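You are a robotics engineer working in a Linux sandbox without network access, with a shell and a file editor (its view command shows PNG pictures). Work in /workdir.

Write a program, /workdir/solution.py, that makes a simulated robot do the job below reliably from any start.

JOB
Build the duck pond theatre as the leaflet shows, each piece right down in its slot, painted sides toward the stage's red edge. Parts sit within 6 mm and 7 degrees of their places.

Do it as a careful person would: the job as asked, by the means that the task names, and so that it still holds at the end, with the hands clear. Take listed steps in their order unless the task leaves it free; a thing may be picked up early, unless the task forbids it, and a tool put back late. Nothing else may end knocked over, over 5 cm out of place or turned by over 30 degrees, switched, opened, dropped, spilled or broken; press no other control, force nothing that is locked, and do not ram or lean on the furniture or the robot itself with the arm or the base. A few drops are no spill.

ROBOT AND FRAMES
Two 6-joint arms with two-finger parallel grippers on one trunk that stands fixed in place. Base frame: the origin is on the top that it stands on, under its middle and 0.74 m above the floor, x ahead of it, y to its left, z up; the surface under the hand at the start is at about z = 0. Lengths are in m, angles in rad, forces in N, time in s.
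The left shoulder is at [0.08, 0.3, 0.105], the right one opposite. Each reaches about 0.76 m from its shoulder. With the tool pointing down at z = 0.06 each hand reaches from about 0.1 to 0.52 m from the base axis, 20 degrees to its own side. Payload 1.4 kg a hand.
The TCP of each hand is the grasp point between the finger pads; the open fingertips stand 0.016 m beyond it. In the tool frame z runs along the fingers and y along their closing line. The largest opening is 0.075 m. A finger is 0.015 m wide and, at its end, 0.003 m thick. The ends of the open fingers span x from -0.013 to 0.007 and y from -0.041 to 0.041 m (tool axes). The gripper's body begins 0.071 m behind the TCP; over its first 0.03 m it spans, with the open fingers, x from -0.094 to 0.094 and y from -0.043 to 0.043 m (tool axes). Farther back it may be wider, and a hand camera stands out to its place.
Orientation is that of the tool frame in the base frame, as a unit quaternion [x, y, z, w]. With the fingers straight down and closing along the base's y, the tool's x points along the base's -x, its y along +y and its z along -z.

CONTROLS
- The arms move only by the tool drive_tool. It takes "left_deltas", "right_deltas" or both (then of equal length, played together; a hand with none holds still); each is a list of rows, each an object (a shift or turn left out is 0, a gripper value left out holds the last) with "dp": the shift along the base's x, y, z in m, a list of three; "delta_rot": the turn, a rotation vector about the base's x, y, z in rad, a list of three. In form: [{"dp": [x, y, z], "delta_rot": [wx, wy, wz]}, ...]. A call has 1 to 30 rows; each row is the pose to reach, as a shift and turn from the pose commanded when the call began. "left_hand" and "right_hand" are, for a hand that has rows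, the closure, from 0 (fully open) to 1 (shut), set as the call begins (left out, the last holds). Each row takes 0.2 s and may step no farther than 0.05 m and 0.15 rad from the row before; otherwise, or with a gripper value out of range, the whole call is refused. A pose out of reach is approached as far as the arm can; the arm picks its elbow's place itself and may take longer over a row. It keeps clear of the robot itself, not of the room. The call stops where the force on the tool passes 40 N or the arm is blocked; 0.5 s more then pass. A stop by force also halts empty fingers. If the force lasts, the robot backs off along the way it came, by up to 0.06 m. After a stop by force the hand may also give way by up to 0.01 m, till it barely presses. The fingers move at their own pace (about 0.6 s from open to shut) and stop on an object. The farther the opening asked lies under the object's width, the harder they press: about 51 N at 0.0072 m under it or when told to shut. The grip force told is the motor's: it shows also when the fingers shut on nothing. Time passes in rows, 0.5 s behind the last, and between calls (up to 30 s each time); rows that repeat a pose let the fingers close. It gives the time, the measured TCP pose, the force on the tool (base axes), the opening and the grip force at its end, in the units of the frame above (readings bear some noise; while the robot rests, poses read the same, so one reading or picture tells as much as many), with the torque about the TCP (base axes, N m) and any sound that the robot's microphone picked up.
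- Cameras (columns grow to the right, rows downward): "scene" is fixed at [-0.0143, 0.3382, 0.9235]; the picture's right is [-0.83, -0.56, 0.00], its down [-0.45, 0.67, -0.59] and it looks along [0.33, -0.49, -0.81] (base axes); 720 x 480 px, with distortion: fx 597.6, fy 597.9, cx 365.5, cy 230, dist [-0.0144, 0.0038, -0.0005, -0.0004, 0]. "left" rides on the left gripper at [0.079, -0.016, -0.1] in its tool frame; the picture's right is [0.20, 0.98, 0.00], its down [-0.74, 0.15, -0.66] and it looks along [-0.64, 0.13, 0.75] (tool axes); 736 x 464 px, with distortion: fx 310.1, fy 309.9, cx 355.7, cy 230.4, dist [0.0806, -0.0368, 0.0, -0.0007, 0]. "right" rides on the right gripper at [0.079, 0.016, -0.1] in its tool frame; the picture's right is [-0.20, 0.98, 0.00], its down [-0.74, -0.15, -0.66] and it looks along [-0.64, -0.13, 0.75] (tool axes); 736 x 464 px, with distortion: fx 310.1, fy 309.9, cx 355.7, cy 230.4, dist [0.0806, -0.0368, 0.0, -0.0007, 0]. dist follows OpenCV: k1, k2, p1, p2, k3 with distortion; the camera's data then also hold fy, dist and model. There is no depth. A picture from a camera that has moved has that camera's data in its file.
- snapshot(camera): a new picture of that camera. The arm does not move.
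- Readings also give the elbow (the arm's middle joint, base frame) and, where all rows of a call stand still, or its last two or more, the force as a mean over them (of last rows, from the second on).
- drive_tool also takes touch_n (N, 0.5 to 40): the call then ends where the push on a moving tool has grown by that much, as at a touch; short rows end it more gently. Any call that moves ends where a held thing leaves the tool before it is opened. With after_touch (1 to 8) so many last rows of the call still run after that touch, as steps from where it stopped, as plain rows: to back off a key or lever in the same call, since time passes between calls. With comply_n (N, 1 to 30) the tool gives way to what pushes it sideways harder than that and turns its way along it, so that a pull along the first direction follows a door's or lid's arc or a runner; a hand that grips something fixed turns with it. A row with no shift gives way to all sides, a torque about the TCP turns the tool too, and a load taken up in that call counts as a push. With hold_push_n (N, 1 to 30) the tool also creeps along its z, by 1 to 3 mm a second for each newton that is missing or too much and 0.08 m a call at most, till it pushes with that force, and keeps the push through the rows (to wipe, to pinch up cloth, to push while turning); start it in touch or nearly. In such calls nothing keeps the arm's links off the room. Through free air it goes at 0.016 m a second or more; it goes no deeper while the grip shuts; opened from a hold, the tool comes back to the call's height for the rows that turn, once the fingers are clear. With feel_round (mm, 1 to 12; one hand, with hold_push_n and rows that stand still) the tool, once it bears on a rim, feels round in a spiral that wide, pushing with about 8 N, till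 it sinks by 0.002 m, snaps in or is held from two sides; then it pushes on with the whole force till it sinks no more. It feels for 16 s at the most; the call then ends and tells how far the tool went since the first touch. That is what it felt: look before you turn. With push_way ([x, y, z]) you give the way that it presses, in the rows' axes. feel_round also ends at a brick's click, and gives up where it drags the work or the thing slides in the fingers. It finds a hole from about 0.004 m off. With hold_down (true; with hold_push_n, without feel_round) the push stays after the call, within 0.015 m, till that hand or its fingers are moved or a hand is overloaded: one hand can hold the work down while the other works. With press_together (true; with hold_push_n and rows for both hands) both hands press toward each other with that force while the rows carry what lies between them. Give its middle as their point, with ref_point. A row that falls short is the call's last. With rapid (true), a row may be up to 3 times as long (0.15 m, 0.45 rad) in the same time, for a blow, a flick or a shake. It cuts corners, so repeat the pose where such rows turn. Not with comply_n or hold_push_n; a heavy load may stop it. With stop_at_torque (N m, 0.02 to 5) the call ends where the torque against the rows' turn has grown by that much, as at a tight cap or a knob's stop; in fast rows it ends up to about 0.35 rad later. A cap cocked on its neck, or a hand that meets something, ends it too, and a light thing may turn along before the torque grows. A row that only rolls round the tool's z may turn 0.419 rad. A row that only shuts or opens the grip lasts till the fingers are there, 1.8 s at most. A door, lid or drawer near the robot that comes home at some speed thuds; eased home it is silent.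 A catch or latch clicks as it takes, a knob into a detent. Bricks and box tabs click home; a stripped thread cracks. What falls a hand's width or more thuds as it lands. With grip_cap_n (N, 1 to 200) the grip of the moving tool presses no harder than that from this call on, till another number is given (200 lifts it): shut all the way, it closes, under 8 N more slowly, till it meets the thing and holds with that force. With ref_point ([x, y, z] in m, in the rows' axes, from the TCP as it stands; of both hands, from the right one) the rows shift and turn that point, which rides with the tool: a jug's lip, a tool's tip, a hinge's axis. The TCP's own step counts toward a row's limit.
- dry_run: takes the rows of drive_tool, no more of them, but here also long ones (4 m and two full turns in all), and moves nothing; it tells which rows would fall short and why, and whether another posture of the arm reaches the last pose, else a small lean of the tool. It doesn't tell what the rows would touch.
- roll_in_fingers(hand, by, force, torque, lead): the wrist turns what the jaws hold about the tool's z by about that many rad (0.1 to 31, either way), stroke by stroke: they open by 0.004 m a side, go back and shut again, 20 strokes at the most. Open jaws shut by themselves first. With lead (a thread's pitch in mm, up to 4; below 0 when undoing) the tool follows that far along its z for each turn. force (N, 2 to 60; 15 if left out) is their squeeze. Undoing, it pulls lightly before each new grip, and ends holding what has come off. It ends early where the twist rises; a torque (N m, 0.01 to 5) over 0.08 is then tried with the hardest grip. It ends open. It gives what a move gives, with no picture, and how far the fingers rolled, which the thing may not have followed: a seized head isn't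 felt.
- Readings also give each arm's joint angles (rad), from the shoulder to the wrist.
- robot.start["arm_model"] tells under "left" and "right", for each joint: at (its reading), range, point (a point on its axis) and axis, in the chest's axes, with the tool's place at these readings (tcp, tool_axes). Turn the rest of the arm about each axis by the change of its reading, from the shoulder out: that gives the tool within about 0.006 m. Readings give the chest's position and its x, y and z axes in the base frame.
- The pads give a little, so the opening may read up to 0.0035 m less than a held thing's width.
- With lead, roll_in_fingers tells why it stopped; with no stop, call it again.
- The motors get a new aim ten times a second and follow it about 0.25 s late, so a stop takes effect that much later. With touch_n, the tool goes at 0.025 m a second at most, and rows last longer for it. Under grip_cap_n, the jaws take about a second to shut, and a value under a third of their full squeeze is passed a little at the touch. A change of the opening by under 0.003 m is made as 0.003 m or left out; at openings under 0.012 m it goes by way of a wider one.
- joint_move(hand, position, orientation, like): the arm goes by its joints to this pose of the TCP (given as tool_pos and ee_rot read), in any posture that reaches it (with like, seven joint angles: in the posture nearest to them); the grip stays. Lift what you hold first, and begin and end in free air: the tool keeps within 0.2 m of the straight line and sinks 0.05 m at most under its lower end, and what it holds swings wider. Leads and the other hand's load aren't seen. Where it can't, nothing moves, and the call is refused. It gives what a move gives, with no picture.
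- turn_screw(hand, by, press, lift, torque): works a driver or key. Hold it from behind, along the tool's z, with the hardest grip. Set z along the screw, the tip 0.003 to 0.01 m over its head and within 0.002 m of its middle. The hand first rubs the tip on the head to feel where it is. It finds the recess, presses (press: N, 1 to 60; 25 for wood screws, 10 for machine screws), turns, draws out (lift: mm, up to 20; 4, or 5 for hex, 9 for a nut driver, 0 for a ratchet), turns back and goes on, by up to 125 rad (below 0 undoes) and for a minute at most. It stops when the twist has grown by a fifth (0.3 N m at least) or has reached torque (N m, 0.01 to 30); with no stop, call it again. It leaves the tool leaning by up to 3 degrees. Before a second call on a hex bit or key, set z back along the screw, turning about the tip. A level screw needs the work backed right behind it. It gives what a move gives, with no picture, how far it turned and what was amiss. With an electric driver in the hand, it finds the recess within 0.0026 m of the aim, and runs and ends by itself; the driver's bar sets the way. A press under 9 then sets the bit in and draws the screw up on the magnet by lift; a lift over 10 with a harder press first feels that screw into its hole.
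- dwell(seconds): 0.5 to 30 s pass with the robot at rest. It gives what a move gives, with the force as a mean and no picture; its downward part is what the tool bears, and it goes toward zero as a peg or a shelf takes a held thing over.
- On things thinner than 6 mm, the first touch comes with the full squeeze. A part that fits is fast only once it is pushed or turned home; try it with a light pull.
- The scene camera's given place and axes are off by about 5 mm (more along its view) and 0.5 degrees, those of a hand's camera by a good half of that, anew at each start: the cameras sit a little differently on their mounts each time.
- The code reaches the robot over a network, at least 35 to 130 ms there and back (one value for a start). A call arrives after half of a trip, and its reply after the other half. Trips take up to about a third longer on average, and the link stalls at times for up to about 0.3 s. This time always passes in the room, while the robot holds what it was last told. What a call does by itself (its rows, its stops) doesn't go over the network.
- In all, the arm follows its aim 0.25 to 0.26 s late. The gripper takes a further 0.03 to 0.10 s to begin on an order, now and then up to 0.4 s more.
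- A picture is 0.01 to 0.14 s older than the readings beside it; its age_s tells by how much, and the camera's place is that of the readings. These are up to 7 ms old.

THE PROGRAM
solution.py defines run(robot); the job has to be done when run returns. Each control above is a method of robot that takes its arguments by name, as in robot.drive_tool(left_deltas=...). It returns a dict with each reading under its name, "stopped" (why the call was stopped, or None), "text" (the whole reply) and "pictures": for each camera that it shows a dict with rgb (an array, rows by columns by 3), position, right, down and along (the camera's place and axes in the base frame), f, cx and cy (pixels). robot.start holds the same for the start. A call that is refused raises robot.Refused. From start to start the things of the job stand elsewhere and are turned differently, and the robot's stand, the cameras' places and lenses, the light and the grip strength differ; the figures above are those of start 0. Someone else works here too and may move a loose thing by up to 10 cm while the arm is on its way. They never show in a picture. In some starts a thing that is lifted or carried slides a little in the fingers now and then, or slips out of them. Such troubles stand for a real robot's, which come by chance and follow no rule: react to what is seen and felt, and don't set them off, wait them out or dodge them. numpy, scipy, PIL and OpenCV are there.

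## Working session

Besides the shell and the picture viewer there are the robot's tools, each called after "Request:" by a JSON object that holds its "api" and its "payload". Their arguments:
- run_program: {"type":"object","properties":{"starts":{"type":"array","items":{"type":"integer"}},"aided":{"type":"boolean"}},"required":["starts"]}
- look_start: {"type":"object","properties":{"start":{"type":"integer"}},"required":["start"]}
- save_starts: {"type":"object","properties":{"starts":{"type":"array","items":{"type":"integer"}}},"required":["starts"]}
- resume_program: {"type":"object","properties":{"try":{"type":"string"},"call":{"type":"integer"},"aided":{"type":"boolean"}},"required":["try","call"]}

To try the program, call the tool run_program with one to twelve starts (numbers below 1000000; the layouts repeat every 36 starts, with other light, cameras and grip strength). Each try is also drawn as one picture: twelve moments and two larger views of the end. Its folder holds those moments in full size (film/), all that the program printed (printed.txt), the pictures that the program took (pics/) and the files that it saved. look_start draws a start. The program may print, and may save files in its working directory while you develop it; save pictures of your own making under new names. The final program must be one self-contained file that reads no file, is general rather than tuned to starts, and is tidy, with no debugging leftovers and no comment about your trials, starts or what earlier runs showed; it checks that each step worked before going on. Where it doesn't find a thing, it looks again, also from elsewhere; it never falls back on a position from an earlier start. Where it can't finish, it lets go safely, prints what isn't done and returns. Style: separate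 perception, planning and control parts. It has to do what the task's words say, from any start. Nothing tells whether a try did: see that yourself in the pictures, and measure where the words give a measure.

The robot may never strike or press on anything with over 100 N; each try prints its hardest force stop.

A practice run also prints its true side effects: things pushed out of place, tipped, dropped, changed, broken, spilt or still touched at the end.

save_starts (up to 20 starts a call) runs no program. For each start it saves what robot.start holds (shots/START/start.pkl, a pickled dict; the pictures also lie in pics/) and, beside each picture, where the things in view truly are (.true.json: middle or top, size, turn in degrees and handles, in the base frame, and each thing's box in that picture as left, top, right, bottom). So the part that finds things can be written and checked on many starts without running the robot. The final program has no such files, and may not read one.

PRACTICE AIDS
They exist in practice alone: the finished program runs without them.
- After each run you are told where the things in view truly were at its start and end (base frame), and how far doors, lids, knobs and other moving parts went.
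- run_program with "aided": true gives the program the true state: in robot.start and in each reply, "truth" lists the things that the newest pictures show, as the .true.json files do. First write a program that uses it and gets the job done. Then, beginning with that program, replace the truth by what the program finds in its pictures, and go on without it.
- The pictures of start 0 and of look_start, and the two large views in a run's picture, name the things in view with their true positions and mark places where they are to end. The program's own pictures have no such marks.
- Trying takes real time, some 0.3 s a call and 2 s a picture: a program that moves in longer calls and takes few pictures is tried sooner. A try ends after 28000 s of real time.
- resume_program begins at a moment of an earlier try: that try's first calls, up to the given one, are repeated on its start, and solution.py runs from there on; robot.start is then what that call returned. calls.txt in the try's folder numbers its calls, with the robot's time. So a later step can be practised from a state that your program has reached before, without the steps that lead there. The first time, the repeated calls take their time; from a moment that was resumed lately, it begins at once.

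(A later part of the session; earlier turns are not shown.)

```bash
cd /workdir; cat src/p0_head.py src/p1_geometry.py src/p2_kit.py
```

```text
"""Builds the duck pond theatre with two arms, guided by the hand cameras.

Parts: geometry, the kit's model, the robot's model, perception, planning, control, the job.
Lengths are in metres unless a table says millimetres; poses are 4 x 4 matrices.
"""
import itertools

import cv2
import numpy as np
from scipy.linalg import block_diag
from scipy.ndimage import minimum_filter1d
from scipy.spatial.transform import Rotation

MM = 0.001
HANDS = ("left", "right")
# ======================================================================================
# Geometry
# ======================================================================================


def turn(vector):
    return cv2.Rodrigues(np.asarray(vector, float))[0]


def turn_vector(matrix):
    m = matrix
    sines = np.array([m[2, 1] - m[1, 2], m[0, 2] - m[2, 0], m[1, 0] - m[0, 1]]) / 2
    sine, cosine = np.linalg.norm(sines), (m[0, 0] + m[1, 1] + m[2, 2] - 1) / 2
    if cosine < -0.9:
        return Rotation.from_matrix(m[:3, :3]).as_rotvec()
    return sines * (np.arctan2(sine, cosine) / sine if sine > 1e-12 else 1)


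def about(axis, angle):
    """Rotations about one of the three axes, for one angle or an array of them."""
    matrix = np.zeros(np.shape(angle) + (3, 3))
    i, j = (axis + 1) % 3, (axis + 2) % 3
    matrix[..., axis, axis] = 1
    matrix[..., i, i] = matrix[..., j, j] = np.cos(angle)
    matrix[..., j, i] = np.sin(angle)
    matrix[..., i, j] = -matrix[..., j, i]
    return matrix


def pose(position=(0, 0, 0), rotation=np.eye(3)):
    matrix = np.zeros(np.broadcast_shapes(np.shape(position)[:-1], np.shape(rotation)[:-2]) + (4, 4))
    matrix[..., :3, :3], matrix[..., :3, 3], matrix[..., 3, 3] = rotation, position, 1
    return matrix


def inverse(frame):
    back = np.swapaxes(frame[..., :3, :3], -1, -2)
    return pose(-(back @ frame[..., :3, 3:])[..., 0], back)


def carry(frame, points):
    """The points of a frame (or of each of a stack of frames) in outer axes."""
    shift = frame[..., None, :3, 3] if frame.ndim > 2 else frame[:3, 3]
    return np.asarray(points, float) @ np.swapaxes(frame[..., :3, :3], -1, -2) + shift


def nudged(frame, step):
    """The frame shifted by step[:3] and turned about its own origin by step[3:], in outer axes."""
    return pose(frame[:3, 3] + step[:3], turn(step[3:6]) @ frame[:3, :3])


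def shifted(frame, shift):
    return pose(frame[..., :3, 3] + shift, frame[..., :3, :3])


def difference(frame, reference):
    """The step that nudges reference into frame."""
    return np.r_[frame[:3, 3] - reference[:3, 3], turn_vector(frame[:3, :3] @ reference[:3, :3].T)]


def swung(covariance, arm):
    """The covariance of a frame's step, given that of a pivot from which it lies at this offset."""
    lever = np.eye(6)
    lever[:3, 3:] = np.cross(arm, np.eye(3))
    return lever @ covariance @ lever.T


def spread(*deviations):
    return np.diag(np.square(np.hstack(deviations).astype(float)))


def unit(v):
    return v / np.maximum(np.linalg.norm(v, axis=-1, keepdims=True), 1e-12)


def rectangle(u0, u1, v0, v1):
    return [(u0, v0), (u1, v0), (u1, v1), (u0, v1)]


def ellipse(u, v, width, height=None):
    height = height or width
    angles = np.linspace(0, 2 * np.pi, int(10 * np.sqrt(max(width, height))), endpoint=False)
    return np.c_[u + width * np.cos(angles), v + height * np.sin(angles)]


def star(u, v, outer, inner, tips, first):
    angles = np.radians(first) + np.arange(2 * tips) * np.pi / tips
    return np.tile([outer, inner], tips)[:, None] * np.c_[np.cos(angles), np.sin(angles)] + (u, v)


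def merged(outlines, within=rectangle(-150, 150, 0, 150)):
    """The outline of several overlapping ones, cut to a rectangle."""
    fine = 16
    low = np.maximum(np.vstack(outlines).min(0), np.min(within, 0))
    high = np.minimum(np.vstack(outlines).max(0), np.max(within, 0))
    image = np.zeros(np.rint((high - low) * fine).astype(int)[::-1] + 1, np.uint8)
    for outline in outlines:
        cv2.fillPoly(image, [np.rint((np.array(outline) - low) * fine).astype(np.int32)], 1)
    contour = max(cv2.findContours(image, cv2.RETR_EXTERNAL, cv2.CHAIN_APPROX_SIMPLE)[0], key=cv2.contourArea)
    return cv2.approxPolyDP(contour, 0.1 * fine, True)[:, 0] / fine + low


def sampled(lines, spacing):
    """Points along straight lines, the lines' directions, and the normals of the two facets that meet in a line
    which shows only as a silhouette."""
    points, directions, facets = [], [], []
    for a, b, *normals in lines:
        count = max(1, int(np.linalg.norm(b - a) / spacing))
        points.append(a + (b - a) * ((np.arange(count) + 0.5) / count)[:, None])
        directions.append(np.tile(unit(b - a), (count, 1)))
        facets.append(np.tile(normals or np.zeros((2, 3)), (count, 1, 1)))
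    return np.vstack(points), np.vstack(directions), np.vstack(facets)


def lit(normals, up):
    """The share of a colour that faces show, in light from above."""
    return (0.68 + 0.32 * (normals @ up))[:, None]


class Wedge:
    """A solid of one colour between two level rectangles, each given as z, x from and to, y from and to (mm)."""

    def __init__(self, first, second, colour):
        self.corners = np.array([[(x, y, z) for x, y in rectangle(*box)] for z, *box in (first, second)]) * MM
        a, b = self.corners
        normals = unit(np.r_[np.cross(np.roll(a, -1, 0) - a, b - a), [(0, 0, 1), (0, 0, 1)]])
        anchors = np.r_[a, a[:1], b[:1]]
        self.normals = normals * np.sign((normals * (anchors - self.corners.mean((0, 1)))).sum(1))[:, None]
        self.levels = (self.normals * anchors).sum(1)
        self.colour = np.array(colour, float)

    def distance(self, points):
        return (points @ self.normals.T - self.levels).max(-1)

    def cast(self, origin, rays, shrink, up):
        slopes = rays @ self.normals.T
        steps = (self.levels - shrink - self.normals @ origin) / np.where(np.abs(slopes) < 1e-9, 1e-9, slopes)
        entries = np.where(slopes <= -1e-9, steps, 0)
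        hit = np.flatnonzero(entries.max(1) < np.where(slopes > -1e-9, steps, np.inf).min(1))
        return hit, entries[hit].max(1), self.colour * lit(self.normals[entries[hit].argmax(1)], up)

    def edges(self, spacing):
        a, b = self.corners
        return sampled([*zip(a, np.roll(a, 1, 0)), *zip(b, np.roll(b, 1, 0)), *zip(a, b)], spacing)


class Prism:
    """An outline (mm) drawn out along one axis, with paint on one of its two faces.

    Upright prisms have their outline in y and z and their paint toward -x; flat ones have it in x and y
    and their paint on top. A decal is an outline with a colour.
    """
    CELL = 0.25 * MM
    BORDER = 40

    def __init__(self, outline, depth, paint, side, back=None, decals=(), flat=False):
        self.outline = np.array(outline, float) * MM
        if cv2.contourArea(np.float32(outline), True) < 0:
            self.outline = self.outline[::-1]
        ways = unit(np.roll(self.outline, -1, 0) - self.outline)
        self.normals = np.c_[ways[:, 1], -ways[:, 0], np.zeros(len(ways))]
        self.axes = [0, 1, 2] if flat else [1, 2, 0]
        self.low = np.r_[self.outline.min(0), depth[0] * MM]
        self.high = np.r_[self.outline.max(0), depth[1] * MM]
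        self.flat = flat
        self.is_box = len(outline) == 4
        self.decals = [np.array(shape, float) * MM for shape, _ in decals]
        self.colours = np.array([side, side if back is None else back, paint] + [c for _, c in decals], float)
        self.cell = max(self.CELL, (self.high - self.low)[:2].max() / 1100)
        self.corner = self.low[:2] - self.BORDER * self.cell
        size = np.ceil((self.high[:2] - self.corner) / self.cell).astype(int) + self.BORDER
        inside = self._filled(np.zeros(size[::-1], np.uint8), self.outline, 1)
        self.field = self.cell * (cv2.distanceTransform(1 - inside, cv2.DIST_L2, 5)
                                  - cv2.distanceTransform(inside, cv2.DIST_L2, 5) + inside)
        self.painting = np.full(size[::-1], 2, np.uint8)
        for index, shape in enumerate(self.decals):
            self._filled(self.painting, shape, 3 + index)

    def _filled(self, image, shape, value):
        return cv2.fillPoly(image, [np.round((shape - self.corner) / self.cell * 16).astype(np.int32)], value, shift=4)

    def _cells(self, points):
        cells = np.rint((points[..., :2] - self.corner) / self.cell).astype(int)
        return np.clip(cells[..., 1], 0, self.field.shape[0] - 1), np.clip(cells[..., 0], 0, self.field.shape[1] - 1)

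    def _outer(self, local):
        points = np.empty_like(local)
        points[..., self.axes] = local
        return points

    def distance(self, points):
        local = points[..., self.axes]
        beyond = np.maximum(self.low - local, local - self.high)
        across = np.hypot(np.maximum(beyond[..., 0], 0), np.maximum(beyond[..., 1], 0))
        across = np.where(across > 0, across, beyond[..., :2].max(-1))
        if not self.is_box:
            across = np.maximum(across, self.field[self._cells(local)])
        along = beyond[..., 2]
        return np.hypot(np.maximum(across, 0), np.maximum(along, 0)) + np.minimum(np.maximum(across, along), 0)

    def cast(self, origin, rays, shrink, up):
        """Which rays hit, how far out, and the colour there."""
        origin, rays = origin[self.axes], rays[:, self.axes]
        rays = np.where(np.abs(rays) < 1e-9, 1e-9, rays)
        first, second = (self.low + shrink - origin) / rays, (self.high - shrink - origin) / rays
        entries = np.minimum(first, second)
        hit = np.flatnonzero(np.maximum(entries.max(1), 0) < np.maximum(first, second).min(1))
        if len(hit) == 0:
            return hit, np.zeros(0), np.zeros((0, 3))
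        rays, enter, leave = rays[hit], entries[hit, 2], np.maximum(first, second)[hit, 2]
        face = (enter > 0) & (self.field[self._cells(origin + enter[:, None] * rays)] <= -shrink)
        face &= entries[hit].argmax(1) == 2
        corners = self.outline - shrink * unit(self.normals + np.roll(self.normals, 1, 0))[:, :2] - origin[:2]
        sides = rays[:, :2] @ (corners[:, ::-1] * (1, -1)).T
        slopes = rays @ self.normals.T
        steps = (corners * self.normals[:, :2]).sum(1) / np.minimum(slopes, -1e-9)
        crossing = (sides * np.roll(sides, -1, 1) <= 0) & (slopes < 0) & (steps > 0)
        steps = np.where(crossing & (steps >= enter[:, None] - 1e-4) & (steps <= leave[:, None]), steps, np.inf)
        near = np.where(face, enter, steps.min(1))
        kept = np.isfinite(near)
        face, rays, near, facet = face[kept], rays[kept], near[kept], steps[kept].argmin(1)
        painted = face & ((rays[:, 2] < 0) == self.flat)
        colours = self.colours[np.where(painted, self.painting[self._cells(origin + near[:, None] * rays)], face.astype(int))]
        return hit[kept], near, colours * np.where(face[:, None] | self.flat, 1, lit(self.normals[facet], up[self.axes]))

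    def edges(self, spacing):
        """Points on the edges and the decals' borders."""
        front = self.high[2] if self.flat else self.low[2]
        loops = [(self.outline, self.low[2]), (self.outline, self.high[2])] + [(d, front) for d in self.decals]
        lines = [(np.r_[a, w], np.r_[b, w]) for loop, w in loops for a, b in zip(loop, np.roll(loop, -1, 0))]
        across = [(np.r_[corner, self.low[2]], np.r_[corner, self.high[2]]) + ((a, b) if a @ b > 0.8 else ())
                  for corner, a, b in zip(self.outline, self.normals, np.roll(self.normals, 1, 0))]
        parts = zip(sampled(lines, spacing), sampled(across, spacing if self.flat else spacing / 2))
        return [self._outer(np.vstack(part)) for part in parts]


class Shape:
    """A rigid thing made of prisms and wedges. Its handle is the prism by whose faces it is pinched."""
    SPACING = 1.5 * MM

    def __init__(self, solids, handle=None):
        self.solids, self.handle = solids, handle or solids[0]
        self.points, self.directions, self.facets = map(np.vstack, zip(*(solid.edges(self.SPACING) for solid in solids)))
        self.rank = (np.arange(len(self.points)) * 0.6180339887) % 1
        self.low, self.high = self.points.min(0), self.points.max(0)

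    def distance(self, points):
        return np.min([solid.distance(points) for solid in self.solids], axis=0)


class Body:
    """A shape at a pose in the board's frame."""

    def __init__(self, shape, frame):
        self.shape, self.pose = shape, frame
# ======================================================================================
# The kit. All in mm. The board's frame: origin on the table under the stage's middle, x toward the back.
# A piece's frame: origin where its shoulder meets the middle of its tab, painted face toward -x.
# ======================================================================================

TABLE, WALL, DARK = (225, 195, 135), (225, 215, 195), (70, 70, 66)
MAT, WOOD, WOOD_SIDE = (85, 128, 115), (232, 208, 150), (135, 118, 80)
WHITE, HOLE, CARD_EDGE, CARD_BACK = (235, 235, 225), (70, 62, 48), (205, 205, 195), (120, 118, 105)
GRASS, POND, BANK, RED, YELLOW = (170, 225, 110), (155, 215, 250), (220, 160, 100), (175, 50, 45), (215, 170, 30)
BROWN, ORANGE = (110, 72, 42), (228, 112, 38)
MAT_TOP, RACK_TOP, STAGE_TOP, TAB_DEPTH = 9, 24, 29, 13
SLOT_WIDTH, SLOT_PLAY, PILLAR_HEIGHT = 4.4, 0.026, 128


def tab(length, root=0, end=-TAB_DEPTH):
    half, knee = length / 2, end + 3 * np.sign(root - end)
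    full, tip = (-2, 2, -half, half), (-0.7, 0.7, 1.3 - half, half - 1.3)
    return [Wedge((root, *full), (knee, *full), CARD_EDGE), Wedge((knee, *full), (end, *tip), CARD_EDGE)]


def card(outline, paint, decals, tab_length):
    return Shape([Prism(outline, (-2, 2), paint, CARD_EDGE, CARD_BACK, decals)] + tab(tab_length))


def sky_shape():
    outline = [(105, 0), (105, 140), (-42, 140), (-42, 132), (-62, 132), (-62, 140), (-105, 140), (-105, 0)]
    cloud = merged([ellipse(0, 20, 22, 7.5), ellipse(6, 26, 10, 8), ellipse(-8, 25, 8.5, 6)]) - (0, 20)
    return card(outline, (150, 205, 235), [(cloud + (57, 112), WHITE), (cloud + (1, 96), WHITE)], 100)


def hill_shape():
    light, dark, frame = ellipse(49.5, 0, 89.5, 76), ellipse(-50, 0, 94, 58), rectangle(-103, 103, 0, 90)
    dots = [(ellipse(y, z, 2), WHITE) for y, z in ((48, 62), (30, 58), (12, 50), (2, 38), (-14, 42), (-32, 47))]
    return card(merged([light, dark], frame), (120, 185, 80), [(merged([dark], frame), (85, 155, 65))] + dots, 76)


def tree_shape(crown_colour, dot_colour):
    trunk = [(17.4, 0), (7, 13), (6, 62), (-6, 62), (-7, 13), (-17.4, 0)]
    crown = [ellipse(14.5, 70, 17.2), ellipse(-14.5, 70, 17.2), ellipse(0, 88, 21.8)]
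    dots = [(ellipse(y, z, 2.7), dot_colour) for y, z in ((9, 98), (-8, 96), (6, 84), (18, 70), (-2, 68), (-17, 73))]
    return card(merged([trunk] + crown), BROWN, [(merged(crown), crown_colour)] + dots, 28)


def wave_shape(crests, height, paint, tab_length):
    top = np.c_[11.0 * np.arange(-crests + 1, crests), height - 5 * (np.arange(2 * crests - 1) % 2)]
    foam = np.r_[top - (0, 4.8), top[::-1] - (0, 7.0)]
    return card(np.r_[top, [(top[-1, 0], 0), (top[0, 0], 0)]], paint, [(foam, (190, 210, 215))], tab_length)


def duck_shape(scale, tab_length):
    head, beak = ellipse(13.5, 41.9, 14.2), ellipse(29, 40.5, 9.2, 3.9)
    outline = merged([ellipse(-0.9, 14.3, 27.7, 18.5), head, beak, [(-18.7, 27), (-34, 37), (-27.7, 13), (-18.7, 13)]])
    decals = [(merged([beak], rectangle(27.2, 45, 0, 60)), ORANGE), (ellipse(-5.2, 16, 14.7, 8.2), (180, 125, 20)),
              (ellipse(16.6, 45.3, 5.1), WHITE), (ellipse(17.9, 45, 2.6), DARK)]
    return card(outline * scale, YELLOW, [(shape * scale, colour) for shape, colour in decals], tab_length)


def reed_shape():
    heads = [ellipse(10, 35, 4.1, 9), ellipse(-10, 35, 4.1, 9), ellipse(0, 49, 4.1, 9)]
    stalks = [[(12.8, 0), (14.6, 25.8), (-14.6, 25.8), (-12.8, 0)], rectangle(-3.2, 3.2, 20, 44), rectangle(8, 12, 20, 30),
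              rectangle(-12, -8, 20, 30)]
    return card(merged(stalks + heads), (62, 130, 58), [(head, BROWN) for head in heads], 13)


def sun_shape():
    """Its origin is where its hook rests on an edge. It is pinched by its face and its hook."""
    disc = Prism(star(0, 0, 21, 17.2, 12, 15), (-5.4, -2.4), ORANGE, CARD_EDGE, CARD_BACK, [(ellipse(0, 0, 14.6), (240, 200, 25))])
    hook = [Wedge((0, -2.4, 5.4, -9, 9), (12, -2.4, 5.4, -9, 9), CARD_EDGE),
            Wedge((0, 2.4, 5.4, -9, 9), (-12.5, 2.4, 5.4, -9, 9), CARD_EDGE),
            Wedge((-12.5, 2.4, 5.4, -9, 9), (-15.5, 3.4, 4.4, -9, 9), CARD_EDGE)]
    return Shape([disc] + hook, Prism(rectangle(-9, 9, -12.5, 12), (-5.4, 5.4), ORANGE, CARD_EDGE))


def pillar_shape():
    bands = [(rectangle(-18, 18, 0, 5), YELLOW), (rectangle(-18, 18, 44, 50), YELLOW)]
    shaft = Prism(rectangle(-18, 18, 0, PILLAR_HEIGHT), (-5, 5), RED, CARD_EDGE, CARD_BACK, bands)
    return Shape([shaft] + tab(22) + tab(22, PILLAR_HEIGHT, PILLAR_HEIGHT + 10))


def arch_shape():
    """Its origin is the middle of its underside."""
    y = np.linspace(-128, 128, 25)
    outline = np.r_[np.c_[y, 39.3 - 13 * (y / 128) ** 2], [(128, 0), (-128, 0)]]
    stars = [(star(y, 18.7, r, 0.45 * r, 5, 90), YELLOW) for y, r in ((0, 11), (45, 9), (-45, 9), (90, 7), (-90, 7))]
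    return Shape([Prism(outline, (-6.5, 6.5), RED, CARD_EDGE, CARD_BACK, [(rectangle(-128, 128, 0, 4), YELLOW)] + stars)])


class Part:
    """A part of the kit: its place in the racks, its seat in the theatre, and half the span of its tabs.

    A gate is a height over the seat at which it may catch, with the offset in x at which it passes best.
    It goes in leaning forward by so many rad, and so many more for each mm of height, to spare the wrist or a neighbour.
    """

    def __init__(self, name, shape, rack, seat, span, gates=((TAB_DEPTH, 0),), rests_on=(), lean=(0, 0)):
        self.name, self.shape, self.rests_on, self.lean = name, shape, rests_on, lean
        self.rack, self.seat = pose(np.r_[rack, RACK_TOP][:3] * MM), pose(np.r_[seat, STAGE_TOP][:3] * MM)
        self.span, self.gates = span * MM, np.array(gates) * MM

    def way_in(self, height, offset=0.0):
        """Its pose at this height on the way in, in the frame of its seat."""
        lean = self.lean[0] + self.lean[1] * np.clip(height / MM, 0, 30)
        return pose(rotation=about(1, -lean)) @ pose((offset, 0, height))


def kit_list():
    """In the leaflet's order."""
    duckling, reed, pillar = duck_shape(0.583, 18), reed_shape(), pillar_shape()
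    return [
        Part("sky", sky_shape(), (182, 267), (82, 0), 50),
        Part("sun", sun_shape(), (-81, 267, 59), (82, -52, STAGE_TOP + 132), 9,
             gates=((23, -1.8), (15.5, 0.3), (8, -0.2)), rests_on=["sky"], lean=(0.04, 0.005)),
        Part("hill", hill_shape(), (182, -267), (54, 0), 38, lean=(0.02, 0)),
        Part("apple tree", tree_shape((50, 125, 58), (190, 55, 45)), (112, 322), (26, 66), 14),
        Part("cherry tree", tree_shape((215, 150, 175), WHITE), (112, 212), (26, -66), 14),
        Part("long wave", wave_shape(9, 30, (45, 88, 145), 58), (112, -267), (-2, 0), 29),
        Part("mother duck", duck_shape(1, 30), (42, 318.7), (-30, 42), 15),
        Part("first duckling", duckling, (42, 204.4), (-30, -16), 9),
        Part("second duckling", duckling, (42, -205.6), (-30, -60), 9),
        Part("left reed", reed, (42, -275), (-58, 76), 6.5),
        Part("right reed", reed, (42, -340), (-58, -76), 6.5),
        Part("short wave", wave_shape(6, 17, (48, 130, 130), 44), (-23, 267), (-58, 0), 22),
        Part("left pillar", pillar, (-23, -222), (-84, 108), 11),
        Part("right pillar", pillar, (-23, -312), (-84, -108), 11),
        Part("arch", arch_shape(), (162, 0, MAT_TOP), (-84, 0, STAGE_TOP + PILLAR_HEIGHT), 108,
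             gates=((10, 0),), rests_on=["left pillar", "right pillar"]),
    ]


def stage_shape(kit):
    slots = [(*part.seat[:2, 3] / MM, 2 * part.span / MM + 1) for part in kit if not part.rests_on]
    decals = [(rectangle(12, 98, -130, 130), GRASS), (rectangle(-98, -70, -130, 130), BANK)]
    for rim, colour in ((1.4, WHITE), (0, HOLE)):
        half = SLOT_WIDTH / 2 + rim
        decals += [(rectangle(x - half, x + half, y - size / 2 - rim, y + size / 2 + rim), colour) for x, y, size in slots]
    return Shape([Prism(rectangle(-98.5, 98, -130, 130), (MAT_TOP, STAGE_TOP), POND, (110, 95, 65), decals=decals, flat=True)])


def board_shape():
    """The mat, the racks and the sun's holder."""
    blocks = [rectangle(x - 11, x + 11, y - 95, y + 95) for x in (182, 112, 42, -23) for y in (267, -267)]
    blocks.append(rectangle(-96, -66, 237, 297))
    holder = Wedge((RACK_TOP, -83, -79, 251, 283), (59, -83, -79, 251, 283), CARD_EDGE)
    return Shape([Prism(rectangle(-113, 207, -380, 380), (0, MAT_TOP), MAT, (170, 145, 100), flat=True), holder]
                 + [Prism(block, (MAT_TOP, RACK_TOP), WOOD, WOOD_SIDE, flat=True) for block in blocks])


def room_shape():
    """What the arms keep away from besides the kit: the table, the walls, the shelves and the leaflet's reach."""
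    blocks = [((-900, 900, -1200, 1200), (-100, 0)), ((440, 700, -1200, 1200), (0, 1000)),
              ((-900, 700, -900, -635), (0, 1000)), ((130, 700, 580, 1500), (0, 1000))]
    leaflet = Wedge((0, 242, 500, -330, 310), (290, 360, 500, -330, 310), WALL)
    return Shape([Wedge((low, *box), (high, *box), WALL) for box, (low, high) in blocks] + [leaflet])


def trunk_shape():
    """The robot's mast, its head and its shoulders, in its base frame."""
    blocks = [((-65, 65, -65, 65), (0, 800)), ((-50, 250, -70, 70), (580, 780))]
    blocks += [((5, 115, y - 55, y + 55), (0, 150)) for y in (300, -300)]
    return Shape([Wedge((low, *box), (high, *box), DARK) for box, (low, high) in blocks])
```

```bash
cd /workdir; cat src/p3_robot.py src/p4_edges.py src/p5_belief.py
```

```text
# ======================================================================================
# The robot: kinematics and shape
# ======================================================================================

WIDEST_GAP = 0.075
# Sections of a finger in the tool's frame (mm): z, x from and to, inner and outer face beyond half the gap.
FINGER = np.array([(16, -4.4, 6.1, 0, 3), (4, -15.6, 6.1, 0, 5), (-5.7, -23.7, 6.1, 0.3, 6.5), (-49.6, -65.5, 6.6, 3.6, 22.9)])
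FINGER_SHAPES = {side: Shape([Wedge(*np.multiply(pair, (1, 1, 1, side, side)), DARK) for pair in zip(FINGER, FINGER[1:])])
                 for side in (1, -1)}


def finger_balls():
    """Balls (x, y, z, radius in mm) that fill a finger, with smaller ones along the rim of its heel."""
    balls = []
    for z in (14.5, 10, 4, -3, -11, -21, -33, -45):
        back, front, inner, outer = (np.interp(-z, -FINGER[:, 0], FINGER[:, k]) for k in range(1, 5))
        radius = (outer - inner) / 2
        for x in np.linspace(back + 0.7 * radius, front - 0.7 * radius, int((front - back) / max(1.7 * radius, 5)) + 1):
            balls.append((x, inner + radius, z, radius))
    balls += [(x, 19.5, -56.5, 5.5) for x in np.linspace(-88, 3, 11)] + [(x, 9, -56.5, 6) for x in (-87, -77, -67, 2)]
    balls += [(x, np.interp(-z, (30, 51), (13, 21)), z, 3.5) for x, z in
              ((-45, -32), (-51, -37), (-57, -42), (-65, -46), (-73, -50), (-81, -52), (4, -33), (4, -42), (4, -50))]
    return np.array(balls)


PAD = np.array([(x, 0, z) for z, back in ((14.5, -5), (10, -9), (5, -14), (0, -17)) for x in np.linspace(back, 5, 4)]) * MM
PINCH = PAD.mean(0)


class Chain:
    """One arm as built. Joint angles come as arrays of six, or stacks of them."""
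    LOW = np.array([-2.583, -1.536, 0.035, -1.536, 0.035, -2.059])
    HIGH = np.array([3.019, 2.059, 3.054, 1.536, 3.107, 2.059])
    SHOULDER, UPPER, FORE, WRIST = 0.02, 0.264, np.array([0.245, 0, 0.06]), 0.074
    TOOL = np.array([0.044, 0, 0.1662])
    FLANGE = about(1, np.pi / 2)
    MASSES = np.array([0.9, 0.9, 0.45, 0.4, 0.7])

    def __init__(self, hand):
        self.side = 1 if hand == "right" else -1
        self.foot = np.array([0.06, -0.3 * self.side, 0.105])
        lens = np.array([79, 16.5 * self.side, -100])
        across, along = unit(np.array([[-0.203 * self.side, 0.979, 0], [-0.643, -0.133 * self.side, 0.754]]))
        self.mount = pose(lens * MM, Rotation.from_matrix(np.c_[across, np.cross(along, across), along]).as_matrix())
        camera = lens + (8, 2 * self.side, -9)
        rigid = [(x, *ring) for x in np.linspace(-89, 2, 9) for side in (1, -1) for ring in ((38 * side, -77, 6), (30 * side, -67, 5.5))]
        rigid += [(x, y, -70, 8) for x in (-86, 0) for y in (-20, -7, 7, 20)]
        rigid += [(x, y, -85, 14) for x in np.linspace(-80, -7, 4) for y in np.linspace(-29, 29, 4)]
        rigid += [(-44, 0, z, 34) for z in (-115, -140, -165)] + [(-85, 0, -108, 20), (*camera, 20)]
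        rigid += [(*spot, 8) for spot in np.linspace(camera, (-20, 0, -135), 8)[1:-1]]
        finger = finger_balls()
        self.hand = np.vstack([finger, finger * (1, -1, 1, 1), rigid]) * MM
        self.sliding = np.r_[np.ones(len(finger)), -np.ones(len(finger)), np.zeros(len(rigid))]
        self.radii = np.r_[self.hand[:, 3], [0.04] * 2, [0.042] * 7, [0.042] * 6]
        self.berth = self.radii + np.r_[np.where(self.sliding, 0.002, 0.008), [0.015] * 15]

    def frames(self, q):
        """The tool's pose, a point on each joint's axis, and the axes."""
        q = np.moveaxis(np.asarray(q, float), -1, 0)
        turret = about(2, self.side * q[0])
        upper, fore = turret @ about(1, q[1]), turret @ about(1, q[1] + q[2] - np.pi / 2)
        wrist = fore @ about(1, q[3])
        head = wrist @ about(2, self.side * (np.pi / 2 - q[4]))
        tool = head @ about(0, self.side * q[5]) @ self.FLANGE
        links = [0 * turret[..., 0], self.SHOULDER * turret[..., 0], self.UPPER * upper[..., 2], fore @ self.FORE,
                 self.WRIST * wrist[..., 0], 0 * turret[..., 0]]
        points = self.foot + np.cumsum(np.stack(links, -2), -2)
        axes = [self.side * turret[..., 2]] + [turret[..., 1]] * 3 + [-self.side * wrist[..., 2], self.side * head[..., 0]]
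        return pose(points[..., 5, :] + tool @ self.TOOL, tool), points, np.stack(axes, -2)

    def tool(self, q):
        return self.frames(q)[0]

    def rates(self, q):
        """How the tool shifts and turns with each joint."""
        tool, points, axes = self.frames(q)
        return np.r_[np.cross(axes, tool[:3, 3] - points).T, axes.T]

    def solve(self, tool):
        """The joint angles for a pose of the tool; not a number where the arm is too short."""
        wrist = tool[..., :3, 3] - tool[..., :3, :3] @ self.TOOL - self.foot
        yaw = np.arctan2(wrist[..., 1], wrist[..., 0])
        head = about(2, -yaw) @ tool[..., :3, :3] @ self.FLANGE.T
        swing = np.arcsin(np.clip(head[..., 1, 0], -1, 1))
        pitch = np.arctan2(-head[..., 0, 0], -head[..., 2, 0]) + np.pi / 2
        rest = about(2, -swing) @ about(1, -pitch) @ head
        out = np.hypot(wrist[..., 0], wrist[..., 1]) - self.SHOULDER - self.WRIST * np.cos(pitch)
        up = wrist[..., 2] + self.WRIST * np.sin(pitch)
        fore = np.linalg.norm(self.FORE)
        cosine = (out ** 2 + up ** 2 - self.UPPER ** 2 - fore ** 2) / (2 * self.UPPER * fore)
        bend = np.arccos(np.where(np.abs(cosine) < 1, cosine, np.nan))
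        shoulder = np.arctan2(out, up) - np.arctan2(fore * np.sin(bend), self.UPPER + fore * np.cos(bend))
        elbow = bend + np.arctan2(self.FORE[2], self.FORE[0])
        return np.stack([self.side * yaw, shoulder, elbow, pitch - shoulder - elbow + np.pi / 2, np.pi / 2 - self.side * swing,
                         self.side * np.arctan2(rest[..., 2, 1], rest[..., 1, 1])], -1)

    def margin(self, q):
        """How far the joints are from their limits, and the arm from a straight elbow or a wrist over the shoulder."""
        fore = q[..., 1] + q[..., 2]
        out = (self.SHOULDER + self.UPPER * np.sin(q[..., 1]) + self.FORE[0] * np.sin(fore) - self.FORE[2] * np.cos(fore)
               + self.WRIST * np.sin(fore + q[..., 3]))
        least = np.min([np.minimum(q - self.LOW, self.HIGH - q).min(-1), 0.35 * (q[..., 2] - 0.3),
                        0.5 * (np.sin(q[..., 4]) - 0.15), 2 * (out - 0.04)], axis=0)
        return np.nan_to_num(least, nan=-1)

    def load(self, q):
        """The torques of the arm's weight about its joints."""
        tool, points, axes = self.frames(q)
        centres = np.concatenate([(points[..., 1:5, :] + points[..., 2:, :]) / 2, carry(tool, [(-0.04, 0, -0.11)])], -2)
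        carried = np.triu(np.ones((6, 6)))[:, 1:] * self.MASSES * 9.81
        moments = carried @ centres - carried.sum(1)[:, None] * points
        return moments[..., 0] * axes[..., 1] - moments[..., 1] * axes[..., 0]

    def hand_balls(self, gap):
        return self.hand[:, :3] + np.outer(self.sliding, (0, gap / 2, 0))

    def balls(self, q, gap):
        """The centres of balls that fill the hand, the wrist (2), the forearm (7) and the upper arm (6)."""
        tool, points, axes = self.frames(q)
        shoulder, elbow, wrist, head = (points[..., k:k + 1, :] for k in range(1, 5))
        return np.concatenate([carry(tool, self.hand_balls(gap)), head, head - 0.045 * self.side * axes[..., 4:5, :],
                               wrist + (elbow - wrist) * np.linspace(0, 1, 7)[:, None],
                               elbow + (shoulder - elbow) * np.linspace(0, 1, 7)[1:, None]], -2)


CHAINS = {hand: Chain(hand) for hand in HANDS}


def finger_bodies(tool, gap):
    return [Body(FINGER_SHAPES[side], tool @ pose((0, side * gap / 2, 0))) for side in (1, -1)]
# ======================================================================================
# Perception: fitting the model's edges to pictures
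# ======================================================================================


def tones(colours):
    """Colours in a space where shade counts for little and hue for much."""
    logs = np.log(colours + np.float32(25))
    return logs - np.float32(0.25) * (logs[..., :1] + logs[..., 1:2] + logs[..., 2:])


class View:
    """A picture, its lens, the pose of its camera in the board's frame, and how far off the robot covers each pixel."""

    def __init__(self, picture):
        self.image = np.asarray(picture["rgb"], np.float32)
        self.size = np.array(self.image.shape[1::-1])
        self.focal = np.array([picture["f"], picture.get("fy", picture["f"])])
        self.centre = np.array([picture["cx"], picture["cy"]])
        self.lens = np.array(picture.get("dist", np.zeros(5)), float)
        axes = Rotation.from_matrix(np.c_[picture["right"], picture["down"], picture["along"]]).as_matrix()
        self.told = pose(picture["position"], axes)
        self.pose = self.told.copy()
        self.cover = np.full(self.image.shape[:2], np.inf, np.float32)
        self._slopes = {}

    def pixels(self, local):
        x, y = (local[..., :2] / np.maximum(local[..., 2:], 1e-3)).T
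        k1, k2, p1, p2, k3 = self.lens
        r = np.minimum(x * x + y * y, 2.4)
        gain = 1 + r * (k1 + r * (k2 + r * k3))
        bent = np.stack([x * gain + 2 * p1 * x * y + p2 * (r + 2 * x * x),
                         y * gain + 2 * p2 * x * y + p1 * (r + 2 * y * y)]).T
        return bent * self.focal + self.centre

    def project(self, points):
        return self.pixels(carry(inverse(self.pose), points))

    def pixel_rates(self, points):
        """How the points' pixels change as they move, n x 2 x 3."""
        here = self.project(points)
        return np.stack([(self.project(points + step) - here) / 1e-5 for step in np.eye(3) * 1e-5], axis=2)

    def rays(self, pixels):
        matrix = np.array([[self.focal[0], 0, self.centre[0]], [0, self.focal[1], self.centre[1]], [0, 0, 1]])
        flat = cv2.undistortPoints(np.asarray(pixels, float).reshape(-1, 1, 2), matrix, self.lens)[:, 0]
        return unit(np.c_[flat, np.ones(len(flat))]) @ self.pose[:3, :3].T

    def shows(self, points, border=4):
        local = carry(inverse(self.pose), points)
        pixels = self.pixels(local)
        shown = (local[:, 2] > 0.02) & (pixels > border).all(1) & (pixels < self.size - 1 - border).all(1)
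        cells = pixels[shown].astype(int)
        shown[shown] = local[shown, 2] < self.cover[cells[:, 1], cells[:, 0]]
        return shown

    def cover_with(self, centres, radii):
        local = carry(inverse(self.pose), centres)
        for index in np.argsort(-local[:, 2]):
            spot, radius = local[index], radii[index]
            way = unit(spot)
            sideways = unit(np.cross(way, (0.1, 1, 0)))
            rim = spot + 1.1 * radius * ellipse(0, 0, 1) @ np.array([sideways, np.cross(way, sideways)])
            if rim[:, 2].max() > 0.01 and way[2] > 0.15:
                rim[:, 2] = np.maximum(rim[:, 2], 0.01)
                outline = cv2.convexHull(self.pixels(rim).astype(np.int32))
                cv2.fillConvexPoly(self.cover, outline, float(spot[2] - radius))

    def colours(self, pixels):
        grid = np.asarray(pixels, np.float32).reshape(len(pixels), -1, 2)
        found = cv2.remap(self.image, grid[..., 0], grid[..., 1], cv2.INTER_LINEAR, borderMode=cv2.BORDER_REPLICATE)
        return found.reshape(*np.shape(pixels)[:-1], 3)

    def slopes(self, blur):
        """Gradients of the tones along columns and rows, scaled so that a step's peak is its height."""
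        if blur not in self._slopes:
            soft = cv2.GaussianBlur(tones(self.image), (0, 0), blur)
            self._slopes[blur] = np.concatenate(np.gradient(soft, axis=(1, 0)), axis=2) * 2.5 * blur
        return self._slopes[blur]


def trace(origin, rays, bodies, shrink=0.0):
    """The distance to the first body along each ray, and the colour expected there."""
    reach = np.full(len(rays), np.inf)
    colours = np.where(rays[:, 2:] < -0.3, TABLE, WALL).astype(float)
    for body in bodies:
        start, ways = carry(inverse(body.pose), origin), rays @ body.pose[:3, :3]
        middle, radius = (body.shape.low + body.shape.high) / 2, np.linalg.norm(body.shape.high - body.shape.low) / 2
        offset = middle - start
        near = np.flatnonzero(offset @ offset - np.maximum(ways @ offset, 0) ** 2 < (radius + MM) ** 2)
        for solid in body.shape.solids if len(near) else ():
            hit, distance, colour = solid.cast(start, ways[near], shrink, body.pose[2, :3])
            nearer = distance < reach[near[hit]]
            hit = near[hit[nearer]]
            reach[hit], colours[hit] = distance[nearer], colour[nearer]
    return reach, colours


class Edges:
    """The edge points of a body that a view should show, with the step in tone expected across each."""
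    LEAST_STEP = 0.12

    def __init__(self, view, body, scene, pitch=4.0):
        self.view, self.body = view, body
        shape, eye = body.shape, view.pose[:3, 3]
        points = carry(body.pose, shape.points)
        facing = np.einsum("nfc,nc->nf", shape.facets, shape.points - carry(inverse(body.pose), eye))
        chosen = np.flatnonzero(view.shows(points) & (facing[:, 0] * facing[:, 1] <= 0))
        along = view.project(points[chosen] + shape.directions[chosen] @ body.pose[:3, :3].T * shape.SPACING)
        along -= view.project(points[chosen])
        dense = shape.rank[chosen] < np.linalg.norm(along, axis=1) / pitch
        for finger in scene:
            if finger.shape in FINGER_SHAPES.values() and finger is not body:
                dense &= finger.shape.distance(carry(inverse(finger.pose), points[chosen])) > 1.5 * MM
        chosen, along = chosen[dense], unit(along[dense])
        lengths = np.linalg.norm(points[chosen] - eye, axis=1)
        clear = trace(eye, unit(points[chosen] - eye), scene, 0.3 * MM)[0] > lengths - 0.5 * MM
        chosen, along, lengths = chosen[clear], along[clear], lengths[clear]
        normals, steps = np.c_[-along[:, 1], along[:, 0]], np.zeros((len(chosen), 3))
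        if len(chosen):
            pixels = view.project(points[chosen])
            sides = tones(trace(eye, view.rays(np.r_[pixels + 1.3 * normals, pixels - 1.3 * normals]), scene)[1])
            steps = sides[:len(chosen)] - sides[len(chosen):]
        strong = np.linalg.norm(steps, axis=1) > self.LEAST_STEP
        self.index, self.normals = chosen[strong], normals[strong]
        self.heights, self.tints = np.linalg.norm(steps[strong], axis=1), unit(steps[strong])
        self.tolerances = np.hypot(0.9, 0.25 * MM * view.focal[0] / lengths[strong])
        self.found = self.strengths = self.misses = self.light = None

    def __len__(self):
        return len(self.index)

    def points(self):
        return carry(self.body.pose, self.body.shape.points[self.index])

    def search(self, span, most=4):
        """Finds the likeliest real edges along each point's normal, within span pixels."""
        offsets = np.arange(-span - 1, span + 1.01, 0.5)
        pixels = self.view.project(self.points())
        line = pixels[:, None] + offsets[:, None] * self.normals[:, None]
        along = np.c_[self.normals[:, 1], -self.normals[:, 0]][:, None]
        profile = sum(self.view.colours(line + side * along) for side in (-1, 0, 1)) / 3
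        self.light = np.clip((profile[:, np.abs(offsets) <= 1.5].max((1, 2)) - 40) / 50, 0, 1)
        plain, steps = (p[:, 3:] + p[:, 2:-1] - p[:, 1:-2] - p[:, :-3] for p in (profile, tones(profile)))
        sizes = np.linalg.norm(steps, axis=2)
        matching = np.einsum("nkc,nc->nk", steps, self.tints) / (sizes + 1e-6)
        plain = np.linalg.norm(plain - 0.5 * plain.mean(2, keepdims=True), axis=2)
        response = np.where(matching > 0.3, np.sqrt(np.abs(matching)) * plain, 0)
        before, here, after = response[:, :-2], response[:, 1:-1], response[:, 2:]
        peak = (here >= before) & (here > after) & (before > 0) & (after > 0)
        strength = np.clip((sizes[:, 1:-1] - 0.02) / (0.3 * self.heights[:, None] + 0.03), 0, 1)
        strength *= peak * np.clip(1.4 * matching[:, 1:-1], 0, 1)
        places = offsets[2:-3] + 0.25 + 0.25 * (before - after) / np.minimum(before - 2 * here + after, -1e-6)
        best = np.argsort(-strength + 0.01 * np.abs(offsets[2:-3]), axis=1)[:, :most]
        self.strengths = np.take_along_axis(strength, best, 1)
        places = np.where(self.strengths > 0, np.take_along_axis(places, best, 1), 0)
        self.found = places + (pixels * self.normals).sum(1)[:, None]

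    def weigh(self, width):
        """Each point's distance to its best edge at this width of doubt, and its weight."""
        gaps = self.found - (self.view.project(self.points()) * self.normals).sum(1)[:, None]
        weights = self.strengths / (1 + (gaps / width) ** 2) ** 2
        best = weights.argmax(1)[:, None]
        gaps, strengths = np.take_along_axis(gaps, best, 1)[:, 0], np.take_along_axis(self.strengths, best, 1)[:, 0]
        self.misses = np.where(strengths > 0.2, np.abs(gaps) / self.tolerances, np.inf)
        return gaps, weights.max(1)


class Fit:
    """Moves the loose cameras and bodies, within their joint covariance, till the model's edges meet the pictures'."""
    NOISE = 0.9

    def __init__(self, views, targets, scene, loose, covariance):
        self.views, self.targets, self.scene, self.loose = views, targets, scene, loose
        self.start = [thing.pose.copy() for thing in loose]
        values, vectors = np.linalg.eigh(covariance)
        kept = values > 1e-14
        self.root = vectors[:, kept] * np.sqrt(values[kept])
        self.state = np.zeros(kept.sum())
        self.information = np.eye(kept.sum())
        self.sets = []

    def _place(self, state):
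        self.state = state
        for thing, start, step in zip(self.loose, self.start, (self.root @ state).reshape(-1, 6)):
            thing.pose = nudged(start, step)

    def _sample(self, pitch):
        sets = (Edges(view, body, self.scene, pitch) for view in self.views for body in self.targets)
        self.sets = [edges for edges in sets if len(edges)]

    def _rates(self, edges):
        points = edges.points()
        rates = edges.view.pixel_rates(points)
        full = np.zeros((len(points), 2, len(self.root)))
        for place, thing in enumerate(self.loose):
            sign = 1 if thing is edges.body else -1 if thing is edges.view else 0
            if sign:
                arms = (points - thing.pose[:3, 3])[:, None]
                full[:, :, 6 * place:6 * place + 6] = sign * np.concatenate([rates, np.cross(arms, rates)], axis=2)
        return full @ self.root

    def hunt(self, rng, draws=500):
        """A random search that narrows down on the best overlap of the edges, from blurred to sharp."""
        width = np.eye(len(self.state)) * 1.3
        for _ in range(9):
            self._sample(9.0)
            if not self.sets:
                return
            rates = [self._rates(edges) for edges in self.sets]
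            across = np.vstack([np.einsum("nc,ncp->np", e.normals, r) for e, r in zip(self.sets, rates)])
            doubt = np.percentile(np.linalg.norm(across @ width, axis=1), 75)
            if doubt < 1.6:
                return
            blur = min((1.5, 2.5, 4.0, 7.0), key=lambda b: abs(b - 0.35 * doubt))
            for _ in range(2):
                centre = np.zeros(len(self.state)) if _ == 0 else centre
                steps = centre + rng.standard_normal((draws, len(self.state))) @ width.T
                steps[0] = centre
                scores = self._overlap(rates, steps, blur, rng) - 0.002 * np.square(self.state + steps).sum(1)
                best = steps[np.argsort(-scores)[:draws // 25]]
                weights = np.linspace(1, 0.1, len(best)) ** 3
                centre = weights @ best / weights.sum()
                width = np.linalg.cholesky(0.7 * np.cov(best.T).reshape(width.shape) + 0.3 * width @ width.T * 0.6)
            self._place(self.state + centre)

    def _overlap(self, rates, steps, blur, rng):
        total, count = np.zeros(len(steps)), 0
        share = min(1.0, 350 / sum(len(edges) for edges in self.sets))
        for edges, rate in zip(self.sets, rates):
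            some = rng.random(len(edges)) < share
            view = edges.view
            pixels = view.project(edges.points()[some]) + np.einsum("ncp,sp->snc", rate[some], steps)
            cells = np.clip(np.rint(pixels).astype(int), 0, view.size - 1)
            pattern = (edges.normals[some, :, None] * edges.tints[some, None]).reshape(-1, 6)
            slopes = view.slopes(blur)[cells[..., 1], cells[..., 0]]
            match = np.einsum("snk,nk->sn", slopes, pattern)
            match = np.maximum(match, 0) ** 2 / (np.linalg.norm(slopes, axis=2) + 1e-6)
            total += np.tanh(match / (0.4 * edges.heights[some] + 0.04)).sum(1)
            count += some.sum()
        return total / max(count, 1)

    def refine(self, stages=((7, (4.0, 2.5, 1.6)), (3, (1.2, 0.8, 0.8)))):
        for span, widths in stages:
            self._sample(4.0)
            for edges in self.sets:
                edges.search(span)
            across = [np.einsum("nc,ncp->np", edges.normals, self._rates(edges)) for edges in self.sets]
            for width in np.repeat(widths, 2):
                self.information, pull = np.eye(len(self.state)), -self.state
                for edges, rates in zip(self.sets, across):
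                    gaps, weights = edges.weigh(width)
                    weighted = rates.T * weights / max(self.NOISE, width) ** 2
                    self.information = self.information + weighted @ rates
                    pull = pull + weighted @ gaps
                self._place(self.state + np.linalg.solve(self.information, pull))
        for edges in self.sets:
            edges.weigh(1.0)
        return self

    def covariance(self):
        return self.root @ np.linalg.solve(self.information, self.root.T)

    def support(self, body=None):
        """How many edge points should show in fair light, and the share that lie on a real edge."""
        sets = [edges for edges in self.sets if body in (None, edges.body)]
        count = sum(edges.light.sum() for edges in sets)
        return count, float(sum(edges.light[edges.misses < 1].sum() for edges in sets) / max(count, 1))
# ======================================================================================
# Perception: what is known of the arms' errors and of where things are
# ======================================================================================


class Belief:
    """A Kalman filter over named blocks of six numbers: joint errors, or small steps from an anchoring pose."""
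    DRIFT = np.array([0.0012, 0.0009, 0.0012, 0.002, 0.002, 0.003])

    def __init__(self):
        self.blocks, self.anchors, self.carriers = {}, {}, {}
        self.state, self.covariance = np.zeros(0), np.zeros((0, 0))
        self.readings, self.ways, self.gaps = {}, {hand: np.zeros(6) for hand in HANDS}, {}
        for hand, chain in CHAINS.items():
            self.reset((hand, "foot"), spread([0.004] * 3, [0.015] * 3), pose(chain.foot))
            self.reset((hand, "mount"), spread([0.0025] * 3, [0.0045] * 3), chain.mount)
            self.reset((hand, "zero"), spread(0.008, 0.01, 0.01, 0.03, 0.04, 0.04))
            self.reset((hand, "flex"), spread(0, 0.0004, 0.0005, 0.003, 0.005, 0), values=(0, 0.0008, 0.0012, 0.007, 0.013, 0))
            self.reset((hand, "play"), spread(0.001, 0, 0, 0.0015, 0.0015, 0.001), values=(0.002, 0, 0, 0.001, 0.001, 0))
            self.reset((hand, "drift"), spread(self.DRIFT))

    def reset(self, name, covariance, anchor=None, carrier=None, values=0):
        if name not in self.blocks:
            self.blocks[name] = slice(len(self.state), len(self.state) + 6)
            self.state, self.covariance = np.pad(self.state, (0, 6)), np.pad(self.covariance, (0, 6))
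        block = self.blocks[name]
        self.covariance[block] = self.covariance[:, block] = 0
        self.state[block], self.covariance[block, block] = values, covariance
        self.anchors[name], self.carriers[name] = anchor, carrier

    def loosen(self, name, covariance):
        self.covariance[self.blocks[name], self.blocks[name]] += covariance

    def doubt(self, name):
        return self.covariance[self.blocks[name], self.blocks[name]]

    def __getitem__(self, name):
        values = self.state[self.blocks[name]]
        return values if self.anchors[name] is None else nudged(self.anchors[name], values)

    def read(self, hand, joints, gap):
        """Takes in new readings; the part of the joints' errors that follows no rule fades as the arm moves."""
        moved = joints - self.readings.get(hand, joints)
        self.readings[hand], self.gaps[hand] = joints, gap
        self.ways[hand] = np.clip(self.ways[hand] + moved / 0.002, -1, 1)
        kept = np.exp(-np.linalg.norm(moved) / 0.6)
        block = self.blocks[hand, "drift"]
        self.state[block] *= kept
        self.covariance[block] *= kept
        self.covariance[:, block] *= kept
        self.loosen((hand, "drift"), spread(self.DRIFT) * (1 - kept ** 2))

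    def shake(self, hand, ways, shaken):
        """Joints that have swung to and fro are anywhere in their play."""
        self.ways[hand] = ways
        self.loosen((hand, "drift"), spread(0.0008 * shaken))

    def joint_errors(self, hand, joints, ways):
        """True joint angles less those read, for joints that last moved the given ways."""
        load = CHAINS[hand].load(joints)
        slack = np.where(np.isin(np.arange(6), (0, 5)), -ways, np.tanh(load / 0.05))
        return self[hand, "zero"] + self[hand, "drift"] + self[hand, "flex"] * load + self[hand, "play"] * slack

    def joints(self, hand):
        return self.readings[hand] + self.joint_errors(hand, self.readings[hand], self.ways[hand])

    def stand(self, hand):
        """The frame that an arm's chain is given in, in the board's frame."""
        return inverse(self["board"]) @ self[hand, "foot"] @ pose(-CHAINS[hand].foot)

    def tool(self, hand):
        return self.stand(hand) @ CHAINS[hand].tool(self.joints(hand))

    def frame(self, carrier):
        """The frame that a piece's pose is kept in: that of a hand, of the stage or, with no carrier, of the board."""
        return self.tool(carrier) if carrier in HANDS else self[carrier] if carrier else np.eye(4)

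    def where(self, name):
        """The pose of a camera, the stage or a piece in the board's frame."""
        if name in HANDS:
            return self.tool(name) @ self[name, "mount"]
        if name == "scene":
            return inverse(self["board"]) @ self[name]
        return self.frame(self.carriers[name]) @ self[name]

    def _rates(self, function, *names):
        """How a pose that depends on the board and on these hands and things changes with the state."""
        blocks = [block for key, block in self.blocks.items() if key == "board" or key in names or key[0] in names]
        here, rates = function(), np.zeros((6, len(self.state)))
        for index in np.r_[tuple(blocks)]:
            if self.covariance[index, index] > 0:
                self.state[index] += 1e-6
                rates[:, index] = difference(function(), here) / 1e-6
                self.state[index] -= 1e-6
        return rates

    def rates(self, names):
        return np.vstack([self._rates(lambda: self.where(name), name, self.carriers.get(name)) for name in names])

    def absorb(self, rates, prior, steps, posterior):
        """Takes in a fit that began with the prior covariance and ended at these steps with the posterior one."""
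        gain = self.covariance @ rates.T @ np.linalg.pinv(prior, rcond=1e-13, hermitian=True)
        self.state += gain @ steps
        self.covariance -= gain @ (prior - posterior) @ gain.T
        self.covariance = (self.covariance + self.covariance.T) / 2

    def hand_over(self, name, carrier):
        """From now on the piece moves with this carrier."""
        def relative():
            return inverse(self.frame(carrier)) @ self.where(name)

        block, change = self.blocks[name], np.eye(len(self.state))
        change[block] = self._rates(relative, name, carrier, self.carriers[name])
        self.anchors[name], self.carriers[name], self.state[block] = relative(), carrier, 0
        self.covariance = change @ self.covariance @ change.T

    def lay_flat(self, name):
        """A piece that hangs free in a hand lies flat between the pads, whatever was thought before."""
        grip, block = self[name], self.blocks[name]
        normal = grip[:3, np.abs(grip[1, :3]).argmax()]
        axes = turn(np.cross(normal, (0, np.sign(normal[1]), 0))) @ grip[:3, :3]
        spot = carry(inverse(grip), PINCH) * (np.abs(axes[1]) < 0.5)
        self.anchors[name], self.state[block] = pose(PINCH - axes @ spot, axes), 0
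        across = np.r_[block][[1, 3, 5]]
        self.covariance[across] = self.covariance[:, across] = 0
        self.let_slip(name, spread(0.0002, 0.0002, 0.0002, 0.006, 0.004, 0.006))

    def slip(self, name, covariance):
        """The covariance of a held piece's step, given that about the pinch in the tool's axes."""
        return swung(covariance, self[name][:3, 3] - PINCH)

    def let_slip(self, name, covariance):
        self.loosen(name, self.slip(name, covariance))
```

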